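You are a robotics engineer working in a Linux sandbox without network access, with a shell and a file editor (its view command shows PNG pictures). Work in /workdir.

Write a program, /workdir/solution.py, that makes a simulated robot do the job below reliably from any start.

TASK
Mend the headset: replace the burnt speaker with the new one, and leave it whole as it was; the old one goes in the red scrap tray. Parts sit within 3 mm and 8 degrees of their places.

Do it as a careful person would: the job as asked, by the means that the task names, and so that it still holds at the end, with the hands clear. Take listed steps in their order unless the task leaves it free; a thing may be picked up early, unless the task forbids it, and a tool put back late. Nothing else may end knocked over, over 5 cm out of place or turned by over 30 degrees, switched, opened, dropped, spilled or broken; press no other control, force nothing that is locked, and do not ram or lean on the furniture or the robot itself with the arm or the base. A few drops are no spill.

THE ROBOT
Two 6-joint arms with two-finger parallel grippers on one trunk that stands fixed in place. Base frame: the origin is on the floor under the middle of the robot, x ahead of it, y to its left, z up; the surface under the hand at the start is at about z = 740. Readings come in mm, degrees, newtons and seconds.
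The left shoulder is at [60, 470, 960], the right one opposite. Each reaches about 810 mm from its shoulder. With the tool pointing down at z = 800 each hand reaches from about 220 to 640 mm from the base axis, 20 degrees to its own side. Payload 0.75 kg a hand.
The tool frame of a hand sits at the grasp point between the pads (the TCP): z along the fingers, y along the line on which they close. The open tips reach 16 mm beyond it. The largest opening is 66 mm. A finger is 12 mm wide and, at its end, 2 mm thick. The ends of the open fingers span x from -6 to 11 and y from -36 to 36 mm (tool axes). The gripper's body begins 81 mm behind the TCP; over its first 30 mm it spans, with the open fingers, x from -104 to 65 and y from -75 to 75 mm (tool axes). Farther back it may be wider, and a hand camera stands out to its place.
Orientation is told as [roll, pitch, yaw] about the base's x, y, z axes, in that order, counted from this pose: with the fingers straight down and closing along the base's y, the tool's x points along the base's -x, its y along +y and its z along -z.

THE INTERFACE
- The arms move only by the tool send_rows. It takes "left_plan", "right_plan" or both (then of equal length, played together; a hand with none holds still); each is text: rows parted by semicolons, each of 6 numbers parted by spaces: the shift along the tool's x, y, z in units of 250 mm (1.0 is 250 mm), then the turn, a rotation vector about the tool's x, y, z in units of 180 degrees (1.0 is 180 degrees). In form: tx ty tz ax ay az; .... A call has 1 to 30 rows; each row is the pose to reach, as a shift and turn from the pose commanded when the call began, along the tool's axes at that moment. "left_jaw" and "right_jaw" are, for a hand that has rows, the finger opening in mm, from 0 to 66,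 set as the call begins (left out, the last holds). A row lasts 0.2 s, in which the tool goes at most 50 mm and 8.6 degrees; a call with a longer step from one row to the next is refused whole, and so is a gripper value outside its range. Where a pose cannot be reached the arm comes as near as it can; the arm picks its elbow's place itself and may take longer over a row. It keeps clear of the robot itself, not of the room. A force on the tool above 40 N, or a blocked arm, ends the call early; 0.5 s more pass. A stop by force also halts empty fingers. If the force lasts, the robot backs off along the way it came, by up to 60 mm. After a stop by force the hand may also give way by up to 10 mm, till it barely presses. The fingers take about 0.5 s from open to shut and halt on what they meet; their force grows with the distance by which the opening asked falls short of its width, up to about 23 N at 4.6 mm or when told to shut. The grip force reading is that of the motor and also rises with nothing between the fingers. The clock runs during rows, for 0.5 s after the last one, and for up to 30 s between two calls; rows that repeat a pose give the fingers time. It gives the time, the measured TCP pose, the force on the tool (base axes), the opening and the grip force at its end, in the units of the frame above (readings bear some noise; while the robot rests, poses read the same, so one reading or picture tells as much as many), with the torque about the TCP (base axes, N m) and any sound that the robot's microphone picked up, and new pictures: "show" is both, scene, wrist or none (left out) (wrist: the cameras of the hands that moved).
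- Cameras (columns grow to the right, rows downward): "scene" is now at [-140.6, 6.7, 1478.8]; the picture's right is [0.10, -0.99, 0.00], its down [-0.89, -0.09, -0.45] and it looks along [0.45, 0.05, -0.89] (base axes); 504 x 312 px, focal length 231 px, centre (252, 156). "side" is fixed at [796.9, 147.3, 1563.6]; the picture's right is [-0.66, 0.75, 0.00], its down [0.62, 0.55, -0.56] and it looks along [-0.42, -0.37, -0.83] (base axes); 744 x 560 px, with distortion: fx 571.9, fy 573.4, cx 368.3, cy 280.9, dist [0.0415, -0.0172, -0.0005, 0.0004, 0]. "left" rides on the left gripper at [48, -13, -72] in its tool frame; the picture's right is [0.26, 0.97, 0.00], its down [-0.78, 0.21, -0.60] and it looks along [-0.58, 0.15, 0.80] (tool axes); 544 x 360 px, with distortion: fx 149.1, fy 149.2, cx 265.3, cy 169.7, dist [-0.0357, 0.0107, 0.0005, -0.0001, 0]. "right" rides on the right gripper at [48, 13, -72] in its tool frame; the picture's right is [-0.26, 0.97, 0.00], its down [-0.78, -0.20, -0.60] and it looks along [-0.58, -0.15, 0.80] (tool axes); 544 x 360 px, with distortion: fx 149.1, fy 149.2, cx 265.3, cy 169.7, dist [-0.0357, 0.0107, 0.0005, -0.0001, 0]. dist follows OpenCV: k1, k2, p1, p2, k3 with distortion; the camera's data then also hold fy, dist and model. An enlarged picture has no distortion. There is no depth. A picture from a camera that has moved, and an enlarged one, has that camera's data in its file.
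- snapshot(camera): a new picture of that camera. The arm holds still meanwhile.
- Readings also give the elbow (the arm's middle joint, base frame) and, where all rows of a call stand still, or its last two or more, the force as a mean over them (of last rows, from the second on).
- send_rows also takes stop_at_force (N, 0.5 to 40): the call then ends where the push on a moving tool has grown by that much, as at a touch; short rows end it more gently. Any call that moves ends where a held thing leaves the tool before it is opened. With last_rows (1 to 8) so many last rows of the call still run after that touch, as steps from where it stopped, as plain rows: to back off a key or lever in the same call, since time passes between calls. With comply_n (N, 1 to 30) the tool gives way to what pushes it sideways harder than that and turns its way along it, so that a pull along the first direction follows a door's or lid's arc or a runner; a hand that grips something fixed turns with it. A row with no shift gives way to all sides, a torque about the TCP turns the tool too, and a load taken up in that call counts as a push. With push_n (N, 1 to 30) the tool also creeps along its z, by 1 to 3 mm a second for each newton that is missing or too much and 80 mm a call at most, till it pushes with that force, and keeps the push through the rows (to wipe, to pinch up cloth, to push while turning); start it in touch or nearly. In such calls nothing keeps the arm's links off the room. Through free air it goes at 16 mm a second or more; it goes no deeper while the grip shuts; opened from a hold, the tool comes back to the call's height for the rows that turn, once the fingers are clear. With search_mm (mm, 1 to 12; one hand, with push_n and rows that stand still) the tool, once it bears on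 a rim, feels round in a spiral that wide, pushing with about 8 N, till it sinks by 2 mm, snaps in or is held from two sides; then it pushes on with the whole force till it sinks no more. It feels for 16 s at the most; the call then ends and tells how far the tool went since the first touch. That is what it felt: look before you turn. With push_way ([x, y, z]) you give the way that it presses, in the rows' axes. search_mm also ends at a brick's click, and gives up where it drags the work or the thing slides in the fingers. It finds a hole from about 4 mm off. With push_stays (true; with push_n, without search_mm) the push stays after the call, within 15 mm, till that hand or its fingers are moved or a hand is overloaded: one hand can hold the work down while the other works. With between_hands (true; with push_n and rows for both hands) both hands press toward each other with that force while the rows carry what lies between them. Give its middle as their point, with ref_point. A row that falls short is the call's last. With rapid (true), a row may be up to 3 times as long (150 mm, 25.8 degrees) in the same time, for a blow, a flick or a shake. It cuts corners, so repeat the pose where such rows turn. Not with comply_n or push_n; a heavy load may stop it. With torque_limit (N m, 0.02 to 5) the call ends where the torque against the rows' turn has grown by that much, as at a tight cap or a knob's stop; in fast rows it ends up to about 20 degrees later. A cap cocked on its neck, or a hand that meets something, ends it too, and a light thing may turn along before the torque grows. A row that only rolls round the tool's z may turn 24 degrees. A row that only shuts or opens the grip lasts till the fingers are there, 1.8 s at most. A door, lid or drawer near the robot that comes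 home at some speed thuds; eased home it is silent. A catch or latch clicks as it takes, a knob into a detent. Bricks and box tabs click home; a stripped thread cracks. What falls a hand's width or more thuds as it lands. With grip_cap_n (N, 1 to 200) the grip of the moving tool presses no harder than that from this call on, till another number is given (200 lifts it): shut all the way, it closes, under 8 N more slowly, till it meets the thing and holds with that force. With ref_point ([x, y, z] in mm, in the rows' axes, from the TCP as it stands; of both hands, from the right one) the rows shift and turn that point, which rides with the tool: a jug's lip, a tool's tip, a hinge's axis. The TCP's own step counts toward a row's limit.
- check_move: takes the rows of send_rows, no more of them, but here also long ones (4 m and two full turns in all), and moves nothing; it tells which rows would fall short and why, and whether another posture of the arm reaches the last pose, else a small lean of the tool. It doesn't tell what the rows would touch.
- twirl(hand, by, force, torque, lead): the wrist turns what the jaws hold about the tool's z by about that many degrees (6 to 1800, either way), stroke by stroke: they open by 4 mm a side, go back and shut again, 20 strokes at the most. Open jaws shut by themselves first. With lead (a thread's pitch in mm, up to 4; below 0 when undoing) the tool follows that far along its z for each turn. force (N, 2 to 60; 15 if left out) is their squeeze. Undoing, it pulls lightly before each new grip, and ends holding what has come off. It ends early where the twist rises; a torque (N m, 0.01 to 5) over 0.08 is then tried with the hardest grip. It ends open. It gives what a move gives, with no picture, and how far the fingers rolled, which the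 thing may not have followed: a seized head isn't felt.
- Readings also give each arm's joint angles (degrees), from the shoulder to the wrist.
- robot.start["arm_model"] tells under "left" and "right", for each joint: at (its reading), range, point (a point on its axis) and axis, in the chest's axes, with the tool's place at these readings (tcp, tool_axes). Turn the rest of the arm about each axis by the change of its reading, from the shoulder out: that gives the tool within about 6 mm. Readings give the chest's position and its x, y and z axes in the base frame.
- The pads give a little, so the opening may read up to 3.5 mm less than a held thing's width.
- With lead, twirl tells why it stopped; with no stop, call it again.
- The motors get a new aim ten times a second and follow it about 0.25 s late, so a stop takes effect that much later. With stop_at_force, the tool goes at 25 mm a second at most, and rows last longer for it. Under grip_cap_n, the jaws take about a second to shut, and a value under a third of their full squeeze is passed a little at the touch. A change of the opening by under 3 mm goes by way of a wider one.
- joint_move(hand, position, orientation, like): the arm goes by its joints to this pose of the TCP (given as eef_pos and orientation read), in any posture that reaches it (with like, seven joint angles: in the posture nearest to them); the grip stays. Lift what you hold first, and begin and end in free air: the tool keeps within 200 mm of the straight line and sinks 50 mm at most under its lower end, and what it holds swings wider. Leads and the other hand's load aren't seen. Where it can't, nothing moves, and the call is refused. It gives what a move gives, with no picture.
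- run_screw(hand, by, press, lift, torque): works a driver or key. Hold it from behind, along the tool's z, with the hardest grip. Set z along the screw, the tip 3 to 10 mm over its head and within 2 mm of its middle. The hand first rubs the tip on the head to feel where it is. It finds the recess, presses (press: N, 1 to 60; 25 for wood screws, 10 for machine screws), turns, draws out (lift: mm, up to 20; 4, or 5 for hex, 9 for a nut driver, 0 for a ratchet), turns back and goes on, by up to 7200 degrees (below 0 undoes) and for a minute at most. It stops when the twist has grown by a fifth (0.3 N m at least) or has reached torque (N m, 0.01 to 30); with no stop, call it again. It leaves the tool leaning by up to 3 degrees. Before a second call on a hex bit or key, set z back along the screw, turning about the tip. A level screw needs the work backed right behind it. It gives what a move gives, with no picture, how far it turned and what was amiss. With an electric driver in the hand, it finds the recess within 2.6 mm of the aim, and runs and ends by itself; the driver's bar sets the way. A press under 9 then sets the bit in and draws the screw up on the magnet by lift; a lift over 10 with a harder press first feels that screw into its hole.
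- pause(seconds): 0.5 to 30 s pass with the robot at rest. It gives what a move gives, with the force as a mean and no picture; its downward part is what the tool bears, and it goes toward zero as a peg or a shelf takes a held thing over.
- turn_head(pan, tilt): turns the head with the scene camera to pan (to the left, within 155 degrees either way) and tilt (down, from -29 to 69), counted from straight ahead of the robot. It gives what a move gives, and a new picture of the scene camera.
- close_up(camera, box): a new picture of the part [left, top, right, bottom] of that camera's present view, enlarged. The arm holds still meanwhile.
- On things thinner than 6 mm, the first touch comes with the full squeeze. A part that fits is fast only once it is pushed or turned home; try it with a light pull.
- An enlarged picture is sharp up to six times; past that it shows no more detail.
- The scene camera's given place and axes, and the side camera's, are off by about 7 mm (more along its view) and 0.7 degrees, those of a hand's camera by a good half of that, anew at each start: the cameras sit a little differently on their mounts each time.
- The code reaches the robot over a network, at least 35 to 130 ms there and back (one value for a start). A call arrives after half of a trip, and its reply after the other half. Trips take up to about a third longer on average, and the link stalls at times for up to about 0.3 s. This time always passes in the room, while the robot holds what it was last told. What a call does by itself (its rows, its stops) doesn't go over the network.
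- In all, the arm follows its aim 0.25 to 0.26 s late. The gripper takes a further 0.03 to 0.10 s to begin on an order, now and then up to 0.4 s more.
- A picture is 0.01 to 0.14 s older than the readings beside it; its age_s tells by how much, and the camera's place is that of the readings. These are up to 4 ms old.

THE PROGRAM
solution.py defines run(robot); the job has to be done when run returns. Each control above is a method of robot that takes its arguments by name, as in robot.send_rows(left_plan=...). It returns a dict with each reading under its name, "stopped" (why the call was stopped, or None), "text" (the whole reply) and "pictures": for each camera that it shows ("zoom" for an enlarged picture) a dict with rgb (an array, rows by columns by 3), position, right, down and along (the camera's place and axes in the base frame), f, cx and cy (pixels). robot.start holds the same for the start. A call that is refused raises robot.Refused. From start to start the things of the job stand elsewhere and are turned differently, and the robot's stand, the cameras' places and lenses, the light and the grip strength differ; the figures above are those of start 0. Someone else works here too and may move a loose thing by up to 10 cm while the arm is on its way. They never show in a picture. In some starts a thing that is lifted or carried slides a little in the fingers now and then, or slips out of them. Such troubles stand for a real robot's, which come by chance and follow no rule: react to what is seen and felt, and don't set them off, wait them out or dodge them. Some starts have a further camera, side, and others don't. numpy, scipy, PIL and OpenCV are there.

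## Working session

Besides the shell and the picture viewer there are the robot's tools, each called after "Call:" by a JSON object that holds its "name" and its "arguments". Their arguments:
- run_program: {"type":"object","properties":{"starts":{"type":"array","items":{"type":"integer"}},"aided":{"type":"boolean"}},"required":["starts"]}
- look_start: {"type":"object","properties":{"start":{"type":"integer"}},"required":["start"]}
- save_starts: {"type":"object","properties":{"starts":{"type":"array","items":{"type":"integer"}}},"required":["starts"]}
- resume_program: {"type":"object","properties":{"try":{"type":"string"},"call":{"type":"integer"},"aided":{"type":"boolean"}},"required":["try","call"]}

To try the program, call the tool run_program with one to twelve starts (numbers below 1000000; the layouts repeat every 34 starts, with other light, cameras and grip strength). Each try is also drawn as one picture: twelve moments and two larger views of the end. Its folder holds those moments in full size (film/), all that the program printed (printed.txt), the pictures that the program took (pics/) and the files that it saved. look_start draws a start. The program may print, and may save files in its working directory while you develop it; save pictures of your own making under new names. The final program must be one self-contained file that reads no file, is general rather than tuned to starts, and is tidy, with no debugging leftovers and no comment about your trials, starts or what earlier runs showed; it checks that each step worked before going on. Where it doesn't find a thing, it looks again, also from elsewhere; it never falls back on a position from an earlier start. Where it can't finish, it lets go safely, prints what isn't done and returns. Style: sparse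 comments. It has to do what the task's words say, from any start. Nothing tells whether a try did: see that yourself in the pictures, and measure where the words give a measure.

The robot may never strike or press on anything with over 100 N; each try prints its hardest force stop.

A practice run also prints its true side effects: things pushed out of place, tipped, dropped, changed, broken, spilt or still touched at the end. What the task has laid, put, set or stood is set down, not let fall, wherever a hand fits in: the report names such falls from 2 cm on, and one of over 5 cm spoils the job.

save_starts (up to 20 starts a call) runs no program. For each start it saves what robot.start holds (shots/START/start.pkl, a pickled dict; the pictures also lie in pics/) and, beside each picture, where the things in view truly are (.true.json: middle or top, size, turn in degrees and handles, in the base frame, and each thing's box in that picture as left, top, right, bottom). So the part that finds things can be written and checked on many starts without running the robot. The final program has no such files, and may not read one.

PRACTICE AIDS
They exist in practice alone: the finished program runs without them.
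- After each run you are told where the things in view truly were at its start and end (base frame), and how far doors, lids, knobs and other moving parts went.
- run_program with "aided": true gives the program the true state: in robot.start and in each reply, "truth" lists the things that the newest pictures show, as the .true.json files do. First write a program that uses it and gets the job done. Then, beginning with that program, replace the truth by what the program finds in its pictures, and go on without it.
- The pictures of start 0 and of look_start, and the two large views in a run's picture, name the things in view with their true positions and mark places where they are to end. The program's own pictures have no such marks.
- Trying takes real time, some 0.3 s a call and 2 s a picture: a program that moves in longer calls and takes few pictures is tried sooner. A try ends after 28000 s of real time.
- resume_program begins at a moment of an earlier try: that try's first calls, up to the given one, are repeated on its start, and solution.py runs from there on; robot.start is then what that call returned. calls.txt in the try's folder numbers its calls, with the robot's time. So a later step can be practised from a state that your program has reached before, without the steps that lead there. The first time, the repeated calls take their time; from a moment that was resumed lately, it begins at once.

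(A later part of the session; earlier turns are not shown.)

```bash
cd /workdir && wc -l src/*.py && cat src/a_base.py src/c_hand.py
```

```text
  258 src/a_base.py
  119 src/b_board.py
  285 src/c_hand.py
  184 src/d_parts.py
  104 src/e_plan.py
  734 src/f_job.py
 1684 total
"""Mend a headset: open the dead cup, swap its speaker and build the cup up again.

All places are in the board's frame (mm): the origin lies under the middle of the dead cup, x points to the
headband and z is the height over the floor. The hand cameras tell where the fingers truly are in that frame.
"""
import collections
import copy
import itertools
import time

import cv2
import numpy as np
from scipy.ndimage import gaussian_filter1d
from scipy.spatial.transform import Rotation

UP = np.array([0., 0., 1.])
DOWN = np.diag([-1., 1., -1.])
BOARD_Z = 751.
TABLE_Z = 740.
BOARD_RGB = np.array([90., 129., 150.])
Pose = collections.namedtuple('Pose', 'p R')
HERE = Pose(np.zeros(3), np.eye(3))


class Trouble(Exception):
    pass


# ---------------------------------------------------------------- geometry

def vec(*v):
    return np.array(v, float)


def norm(v):
    return float(np.linalg.norm(v))


def unit(v):
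    return v / (np.linalg.norm(v, axis=-1, keepdims=True) + 1e-12)


def rot(degrees):
    return cv2.Rodrigues(np.radians(np.asarray(degrees, float)))[0]


def rotvec(R):
    return Rotation.from_matrix(R).as_rotvec(degrees=True)


def heading(angle):
    return vec(np.cos(np.radians(angle)), np.sin(np.radians(angle)), 0)


def bearing(v):
    return float(np.degrees(np.arctan2(v[1], v[0])))


def wrap(angle, period=360.):
    return (angle + period / 2) % period - period / 2


def angle_between(a, b):
    return float(np.degrees(np.arctan2(norm(np.cross(a, b)), a @ b)))


def swing(a, b):
    """The least rotation that takes direction a to direction b."""
    return rot(unit(np.cross(a, b)) * angle_between(a, b))


def level(R):
    """The tilt that this orientation has, and the yaw that is left."""
    tilt = swing(UP, R[:, 2])
    return tilt, bearing((tilt.T @ R)[:, 0])


def compose(a, b):
    return Pose(a.p + a.R @ b.p, a.R @ b.R)


def inverse(a):
    return Pose(-a.R.T @ a.p, a.R.T)


def shifted(pose, step):
    return Pose(pose.p + pose.R @ step, pose.R)


def tool(yaw, lean=0.):
    """Fingers down, the camera looking toward yaw, the tips leaning that way by lean."""
    return rot([0, 0, yaw]) @ rot([0, -lean, 0]) @ DOWN


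def orthonormal(M):
    u, _, v = np.linalg.svd(np.asarray(M, float))
    return u @ v


def jacobian(fun, x, step=1e-3):
    r = fun(x)
    return r, np.stack([(fun(x + d) - r) / step for d in np.eye(len(x)) * step], -1)


def robust_fit(fun, x, mean, info, scale, sigma=1., rounds=5):
    """Gauss-Newton with Cauchy weights and a Gaussian prior; gives the estimate and its information."""
    for _ in range(rounds):
        r, J = jacobian(fun, x)
        w = 1 / (1 + (r / scale) ** 2) / sigma ** 2
        H = J.T * w @ J + info
        x = x - np.linalg.solve(H, J.T * w @ r + info @ (x - mean))
    return x, H


# ---------------------------------------------------------------- pictures

class View:
    """A picture with its camera; p and R place the camera in whatever frame is in use."""

    def __init__(self, pic, gain=None):
        rgb = np.asarray(pic['rgb'])[..., :3].astype(np.float32)
        if gain is None:
            board = rgb[is_board(rgb)]
            gain = BOARD_RGB / np.median(board, 0) if len(board) > 2000 else np.ones(3)
        self.gain, self.rgb = gain, rgb * np.float32(gain)
        self.size = vec(self.rgb.shape[1], self.rgb.shape[0])
        self.f = vec(pic['f'], pic.get('fy', pic['f']))
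        self.c = vec(pic['cx'], pic['cy'])
        self.dist = np.array(pic.get('dist', np.zeros(5)), float)
        self.p = np.array(pic['position'], float)
        self.R = orthonormal(np.transpose([pic['right'], pic['down'], pic['along']]))
        self.free = np.ones(self.rgb.shape[:2], np.float32)
        self.blurred = {}

    def tones(self, blur):
        if blur not in self.blurred:
            self.blurred[blur] = np.log((cv2.GaussianBlur(self.rgb, (0, 0), blur) if blur else self.rgb) + 20)
        return self.blurred[blur]

    def scale(self, P):
        """Pixels per millimetre there."""
        return self.f[0] / max((P - self.p) @ self.R[:, 2], 30)

    def at(self, p, R):
        other = copy.copy(self)
        other.p, other.R = p, R
        return other

    def within(self, pose):
        return self.at(pose.R.T @ (self.p - pose.p), pose.R.T @ self.R)

    def pixel(self, c):
        depth = np.maximum(c[..., 2], np.hypot(c[..., 0], c[..., 1]) / 3 + 1e-6)
        x, y = c[..., 0] / depth, c[..., 1] / depth
        k1, k2, p1, p2, k3 = self.dist
        r = x * x + y * y
        g = 1 + r * (k1 + r * (k2 + r * k3))
        u = x * g + 2 * p1 * x * y + p2 * (r + 2 * x * x)
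        v = y * g + p1 * (r + 2 * y * y) + 2 * p2 * x * y
        return np.stack([u, v], -1) * self.f + self.c

    def project(self, P):
        return self.pixel((P - self.p) @ self.R)

    def rays(self, uv):
        K = np.array([[self.f[0], 0, self.c[0]], [0, self.f[1], self.c[1]], [0, 0, 1]])
        xy = cv2.undistortPoints(np.array(uv, float).reshape(-1, 1, 2), K, self.dist).reshape(-1, 2)
        return unit(np.c_[xy, np.ones(len(xy))] @ self.R.T)

    def on_plane(self, uv, z):
        d = self.rays(uv)
        return self.p + d * ((z - self.p[2]) / d[:, 2])[:, None]

    def shows(self, uv):
        return (sample(self.free, uv) > .99) & (uv > 3).all(-1) & (uv < self.size - 4).all(-1)

    def box(self, P):
        """The part of the picture to enlarge for these points."""
        uv = self.project(P)
        half = np.clip(((np.ptp(uv, axis=0) / 2 + 3) / self.size).max(), 1 / 12, .5) * self.size
        middle = np.clip((uv.min(0) + uv.max(0)) / 2, half, self.size - half)
        return [int(round(v)) for v in np.r_[middle - half, middle + half]]

    def cover(self, points, margin=2):
        """Mark the outline of these points as hidden."""
        hull = cv2.convexHull(self.project(points).round().astype(np.int32))
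        cv2.fillConvexPoly(self.free, hull, 0)
        cv2.polylines(self.free, [hull], True, 0, 2 * margin + 1)

    def normals(self, edges):
        uv = self.project(edges[:, 0])
        along = self.project(edges[:, 0] + .1 * edges[:, 1]) - uv
        out = self.project(edges[:, 0] + .1 * edges[:, 2]) - uv
        n = unit(np.c_[along[:, 1], -along[:, 0]])
        return uv, n * np.where((n * out).sum(1) < 0, -1, 1)[:, None]


def sample(image, uv):
    xy = np.asarray(uv, np.float32).reshape(-1, 2)
    grid = np.resize(xy, (len(xy) // 1024 + 1, min(len(xy) + 1, 1024), 2))
    out = cv2.remap(image, grid, None, cv2.INTER_LINEAR, borderMode=cv2.BORDER_REPLICATE)
    return out.reshape((-1,) + image.shape[2:])[:len(xy)].reshape(np.shape(uv)[:-1] + image.shape[2:])


def contrast(drop, tints):
    """A drop in colour along each edge's tint; without a tint any change counts."""
    return np.where(tints.any(-1), (drop * tints).sum(-1), np.sqrt((drop * drop).mean(-1)))


def find_steps(image, uv, n, span, blur=1., tints=None):
    """Where the image drops most along each normal, and by how much."""
    t = np.arange(-span - 3 * blur, span + 3 * blur + .01, .5)
    across = np.c_[-n[:, 1], n[:, 0]]
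    line = uv[:, None] + n[:, None] * t[None, :, None]
    profile = sum(sample(image, line + k * across[:, None]) for k in (-1, 0, 1)) / 3
    drop = -gaussian_filter1d(profile, 2 * blur, axis=1, order=1, mode='nearest') * 5 * blur
    if tints is not None:
        drop = contrast(drop, tints[:, None])
    peak = np.zeros_like(drop)
    peak[:, 1:-1] = drop[:, 1:-1] * ((drop[:, 1:-1] >= drop[:, :-2]) & (drop[:, 1:-1] > drop[:, 2:]))
    peak = peak.clip(0) * (abs(t) <= span)
    k = (peak * np.exp(-.5 * (t / span) ** 2)).argmax(1).clip(1, len(t) - 2)
    i = np.arange(len(k))
    a, b, c = drop[i, k - 1], drop[i, k], drop[i, k + 1]
    shift = t[k] + (.25 * (a - c) / np.minimum(a - 2 * b + c, -1e-6)).clip(-.5, .5)
    return uv + n * shift[:, None], peak[i, k]


# Edges are arrays [point, direction along, direction out of the side where the image is higher].

def segment(a, b, out, count):
    a, b = vec(*a), vec(*b)
    t = (np.arange(count)[:, None] + .5) / count
    return np.stack(np.broadcast_arrays(a + (b - a) * t, unit(b - a), vec(*out)), 1)


def rectangle(middle, size, yaw, counts, sign=1):
    R, parts = rot([0, 0, yaw]), []
    for k, count in enumerate(counts):
        out, along = R[:, k], R[:, 1 - k] * (size[1 - k] / 2 - 2)
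        for s in (-1, 1):
            mid = vec(*middle) + s * out * size[k] / 2
            parts.append(segment(mid - along, mid + along, sign * s * out, count))
    return np.concatenate(parts)


def circle(middle, radius, count, sign=1):
    a = np.arange(count) * 2 * np.pi / count
    u = np.c_[np.cos(a), np.sin(a), 0 * a]
    return np.stack([u * radius + middle, np.cross(UP, u), sign * u], 1)


def blueness(rgb):
    return rgb[..., 2] - rgb[..., 0]


def is_board(rgb):
    return (blueness(rgb) > .22 * rgb[..., 2]) & (rgb[..., 2] > 40) & (rgb[..., 1] > rgb[..., 0])


# ---------------------------------------------------------------- the arms

JOINTS = [0, 1, 3, 4, 5, 6]
SAG = vec(0, 1.27, .43, 0, .04, .03)
PLAY = vec(.12, .93, .38, .12, .17, .1)
STILL = vec(.04, .05, .1, .12, .12, .15)
STIFFNESS = vec(43, 265, 227, 78, 37, 10.4)
TIP = vec(4.2, 0, 16)
ARM, WRIST = 606., 216.
PICTURE_AGE = .25
FINGER = [np.array(hull, float) for hull in (
    [(4.9, 0, 0), (-4.9, 0, 0), (4.9, 2, 0), (-4.9, 2, 0), (15, 26, -53), (16, 5, -54), (-25, 5, -56), (-24, 26, -54)],
    [(15, 6, -52), (15, 24, -53), (21, 5, -61), (23, 27, -61), (23, 6, -68), (23, 27, -70), (-28, 5, -59),
     (-23, 14, -103)],
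    [(17, 11, -73), (17, 23, -65), (-23, 11, -72), (24, 5, -93), (7, 39, -93), (-25, 4, -96), (-25, 4, -59)])]


def on_finger(points, side, gap):
    return np.array(points, float) * (1, side, 1) + (0, side * gap / 2, 0)


def finger_edges(gap, camera_y):
    parts = []
    for s in (-1, 1):
        a, b, c, d, e = on_finger([(5.31, 2.91, -2), (8.94, 10.7, -20), (4.88, 0, 0), (-4.85, 0, 0), (-12, 1.9, -20)],
                                  s, gap)
        parts.append(segment(a, b, (1, s, .3), 20))
        if gap / 2 - s * camera_y > 8:
            parts += [segment(c, d, (0, -s, 0), 12)[2:-2], segment(d, e, (0, -s, 0), 20)[2:]]
    return np.concatenate(parts)


class Hand:
    """An arm with soft, sticky joints. Its poses are those of the point between the fingertips."""

    def __init__(self, robot, side):
        self.robot, self.side = robot, side
        start = robot.start
        model = start['arm_model'][side]
        self.zero = np.array(model['at'])[JOINTS]
        self.points = np.array(model['point'])[JOINTS] + start['chest position']
        self.axes = unit(np.array(model['axis'])[JOINTS])
        self.limits = np.array(model['range'])[JOINTS]
        self.tcp = np.array(model['tcp']) + start['chest position'], orthonormal(np.transpose(model['tool_axes']))
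        self.board = HERE
        self.error = np.zeros(9)
        self.cov = np.diag(vec(1.5, 1.5, 2.5, 2.5, 3, 2.5, 10, 10, 6) ** 2)
        # A joint rests at its command plus its sag, less its play in the way it last moved.
        self.sag = SAG
        self.heard, self.out, self.known, self.dropped = '', True, False, False
        self.read(start)
        p, R, _ = self.chain(self.q)
        self.lens = View(start['pictures'][side])
        self.told_places, self.told_axes = [R.T @ (self.lens.p - p)], R.T @ self.lens.R
        self.mount, self.gain = (self.told_places[0] - TIP, self.told_axes), self.lens.gain
        self.command = self.landed = self.q_seen = self.q

    def chain(self, q):
        R, t, axes, points = np.eye(3), np.zeros(3), [], []
        for axis, point, angle in zip(self.axes, self.points, q - self.zero):
            axes.append(R @ axis)
            points.append(R @ point + t)
            turn = rot(axis * angle)
            t, R = t + R @ (point - turn @ point), R @ turn
        p = R @ self.tcp[0] + t
        J = np.r_[np.radians(np.cross(axes, p - np.array(points))).T, np.transpose(axes)]
        return p, R @ self.tcp[1], J

    def read(self, reply):
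        self.reply, self.fresh = reply, True
        self.dropped |= 'left the tool' in (reply.get('stopped') or '')
        self.gap = reply[self.side + '_finger_gap']
        self.heard += ' '.join(line for line in reply.get('text', '').split('\n') if line.startswith('heard'))
        q = np.array(reply[self.side + '_joint angles'])[JOINTS]
        R = Rotation.from_euler('xyz', reply[self.side + '_orientation'], degrees=True).as_matrix() @ DOWN
        self.sense(q, reply[self.side + '_eef_pos'], R)

    def sense(self, q, p, R):
        p0, R0, J = self.chain(q)
        self.q = q + np.linalg.solve(J.T @ J + 1e-3 * np.eye(6), J.T @ np.r_[p - p0, rotvec(R @ R0.T)])

    def pose(self, q=None, error=None):
        error = self.error if error is None else error
        p, R, _ = self.chain((self.q if q is None else q) + error[:6])
        origin, axes = self.board
        return Pose(axes.T @ (p + R @ TIP + error[6:] - origin), axes.T @ R)

    def shoulder(self):
        origin, axes = self.board
        return axes.T @ (self.points[1] - origin)

    def solve(self, p, R):
        """The joint readings at which the fingertips are there, or None."""
        origin, axes = self.board
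        R = axes @ R
        p = axes @ p + origin - self.error[6:] - R @ TIP
        for q in (self.q + self.error[:6], vec(*self.zero[:5], 0)):
            for _ in range(40):
                p0, R0, J = self.chain(q)
                miss = np.r_[p - p0, rotvec(R @ R0.T)]
                if abs(miss).max() < 1e-3:
                    q = wrap(q - self.error[:6])
                    inside = (q > self.limits[:, 0] + 3).all() and (q < self.limits[:, 1] - 3).all()
                    if inside and q[2] > 17 and abs(q[3]) < 100 and q[4] > 10:
                        return q
                    break
                step = np.linalg.solve(J.T @ J + 1e-4 * np.eye(6), J.T @ miss)
                q = q + step * min(1, 15 / abs(step).max())
                q[2] = max(q[2], 13 + self.error[2])
        return None

    def reach(self, p, R):
        """Like solve, but the tool may lean a little toward or away from the shoulder to get there."""
        across = np.cross(unit((p - self.shoulder()) * (1, 1, 0)), UP)
        for lean in (0, 2, -2, 4, -4, 7, -7, 11, -11, 16, -16, 22):
            q = self.solve(p, rot(lean * across) @ R)
            if q is not None:
                return q
        raise Trouble('the %s arm cannot reach %s' % (self.side, p.round()))

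    def drive(self, command):
        p, R, _ = self.chain(command)
        angles = Rotation.from_matrix(R @ DOWN).as_euler('xyz', degrees=True)
        try:
            reply = self.robot.joint_move(hand=self.side, position=p.tolist(), orientation=angles.tolist(),
                                          like=np.insert(command, 2, 0).tolist())
        except self.robot.Refused:
            p0, R0, _ = self.chain(self.command)
            row = np.r_[R0.T @ (p - p0) / 250, rotvec(R0.T @ R) / 180]
            count = int(max(norm(row[:3]) / .1, norm(row[3:]) / .04)) + 1
            if count > 30:
                raise Trouble('the %s arm finds no way' % self.side)
            reply = self.rows(np.outer(np.arange(1, count + 1) / count, row))
        self.read(reply)
        self.command, self.landed = self.q - self.sag if reply['stopped'] else command, self.q

    def rows(self, rows, **options):
        options[self.side + '_plan'] = '; '.join(' '.join('%.6f' % v for v in row) for row in rows)
        return self.robot.send_rows(**options)

    def grip(self, gap, force=None, rows=4):
        options = {self.side + '_jaw': float(np.clip(gap, 0, 66))}
        if force:
            options['grip_cap_n'] = force
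        self.read(self.rows(np.zeros((rows, 6)), **options))
        self.dropped = False

    def go(self, p, R, force=None, straight=False):
        """Move the fingertips there, leading each joint by its lag.

        With a force (on the fingertips, upward) the joints' yield to it is made up for; without, the lag is learnt.
        A straight move first takes up the joints' play.
        """
        q, start = self.reach(p, R), self.q
        way = np.sign(q - start) * (abs(q - start) > STILL)
        lead = way * PLAY - self.sag
        if force:
            J = self.chain(q + self.error[:6])[2]
            lead = lead - J[2] * force * np.degrees(1) ** 2 / 1000 / STIFFNESS
        if straight and abs(start + lead - self.command)[:3].max() > .6:
            self.drive(start + lead - .2 * way * PLAY)
        self.drive(q + lead)
        if force is None and not self.reply['stopped'] and abs(q - start).max() < 8:
            self.sag = self.sag + .15 * (self.q - q).clip(-.5, .5) * (abs(self.q - start) > .2)
        return self.pose().p - p

    def glide(self, step, loaded=False):
        """Shift the command but keep its turn, since a new turn jolts the fingertips by a millimetre or two."""
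        command = self.command
        p, R = self.pose(command).p + step, self.chain(command)[1]
        for _ in range(4):
            _, R0, J = self.chain(command)
            miss = np.r_[self.board.R @ (p - self.pose(command).p), rotvec(R @ R0.T)]
            command = command + np.linalg.solve(J, miss)
        # The shoulder has the most play, which is taken up if it is not leading already.
        way = np.sign(command[1] - self.command[1])
        slack = PLAY[1] - way * (self.command + self.sag - self.landed)[1]
        command[1] += way * slack * (slack > .65 and not loaded)
        self.drive(command)

    def give(self):
        """How far the fingertips are pushed aside for each millimetre that they are pushed up."""
        J = self.board.R.T @ self.chain(self.q + self.error[:6])[2][:3]
        shift = J @ (J[2] / STIFFNESS)
        return shift / shift[2] - UP

    def slant(self, p, R):
        """A way up from this pose along which every joint keeps its direction, and so follows without play."""
        outward, q = unit((p - self.shoulder()) * (1, 1, 0)), self.solve(p, R)
        J = self.chain((self.q if q is None else q) + self.error[:6])[2]
        up, out = (np.linalg.solve(J, np.r_[self.board.R @ way, 0, 0, 0])[1] for way in (UP, outward))
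        return UP + min(.25, .3 * abs(up / out)) * outward + .25 * np.cross(UP, outward)

    def picture(self, box=None):
        """A picture in the frame of the fingertips."""
        if self.fresh:
            time.sleep(PICTURE_AGE)
        if box is None:
            reply = self.robot.snapshot(camera=self.side)
        else:
            reply = self.robot.close_up(camera=self.side, box=[int(round(v)) for v in box])
        view = View(reply['pictures'][self.side]) if box is None else View(reply['pictures']['zoom'], self.gain)
        self.gain = view.gain
        # The camera's told place is a reading of the arm too, once its offset from the noisy others is known.
        R = view.R @ self.told_axes.T
        if self.fresh:
            self.told_places.append(R.T @ (view.p - self.chain(self.q)[0]))
        self.sense(self.q, view.p - R @ np.median(self.told_places, 0), R)
        if self.fresh:
            self.landed, self.fresh = self.q, False
        view.p, view.R = self.mount
        for side in (-1, 1):
            for hull in FINGER:
                view.cover(on_finger(hull, side, self.gap))
        if box is None:
            view.free[int(.88 * view.size[1]):] = 0
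        return view

    def calibrate(self):
        """Find the camera's place from the outline of the fingers."""
        middle = self.lens.at(*self.mount).project(vec(0, 0, -8))
        shots = []
        for gap in (18, 40, 66):
            self.grip(gap)
            shots.append((self.picture(np.r_[middle - (105, 65), middle + (105, 75)]), self.gap))
        p0, R0 = self.mount
        grid = np.stack(np.meshgrid(*[np.arange(-16, 16.1, 1.6)] * 3), -1).reshape(-1, 3)
        score = 0
        for view, gap in shots:
            dark = cv2.GaussianBlur(-np.log(view.rgb.max(2) + 20), (0, 0), 3)
            edges = finger_edges(gap, p0[1])[::2]
            n = view.normals(edges)[1]
            uv = view.project(edges[None, :, 0] - grid[:, None])
            score = score + (sample(dark, uv - 4 * n) - sample(dark, uv + 4 * n)).clip(-1, .6).sum(1)
        x = np.r_[grid[score.argmax()], 0, 0, 0]
        for span in (8, 5, 3, 2):
            pairs = []
            for view, gap in shots:
                edges = finger_edges(gap, p0[1] + x[1])
                uv, n = view.at(p0 + x[:3], rot(x[3:]) @ R0).normals(edges)
                seen, drop = find_steps(-view.rgb.mean(2), uv, n, span)
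                ok = (drop > 12) & (uv > 3).all(1) & (uv < view.size - 4).all(1)
                pairs.append((view, edges[ok, 0], seen[ok], n[ok]))

            def miss(y):
                return np.concatenate([((view.at(p0 + y[:3], rot(y[3:]) @ R0).project(P) - seen) * n).sum(1)
                                       for view, P, seen, n in pairs])
            x, _ = robust_fit(miss, x, 0 * x, np.diag(vec(8, 8, 8, .35, .35, .35) ** -2), span / 4)
        self.mount = p0 + x[:3], rot(x[3:]) @ R0
        return (abs(miss(x)) < .6).sum() > 150

    def in_board(self, view, error=None):
        p, R = self.pose(error=error)
        return view.at(p + R @ self.mount[0], R @ self.mount[1])

    def look(self, blocks, load=None):
        """Take a picture and correct the hand's pose by the board in it; gives the view in the board's frame."""
        view = self.picture()
        if load is not None:
            view.cover(load)
        way = abs(self.q - self.q_seen)
        drift = np.r_[.05 + .1 * np.minimum(way, 1) + .008 * way, [.15 + .02 * way[:3].max()] * 3]
        self.cov, self.q_seen = self.cov + np.diag(drift ** 2), self.q.copy()

        def place(x):
            return self.in_board(view, x)

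        def share(x, H, agree):
            return agree / max(sum(map(len, board_edges(place(x), blocks))), 50 if self.known else 170)
        found = fit_board(place, blocks, self.error, self.error, np.linalg.inv(self.cov), (7, 4, 2.5, 2))
        if share(*found) < .65 or not self.known:
            wide = self.cov + np.diag(vec(.3, .3, .5, .5, .5, .5, 1, 1, 1) ** 2)
            other = search_board(place, blocks, self.error, wide)
            if other[2] > found[2] + 5:
                found = other
        self.agree = share(*found)
        if self.agree > (.45 if self.known else .6):
            self.error, self.cov, self.known = found[0], np.linalg.inv(found[1]), True
        return place(self.error)

    def zoom(self, P):
        """An enlarged picture of these points, in the board's frame."""
        return self.in_board(self.picture(self.in_board(self.lens).box(P)))
```

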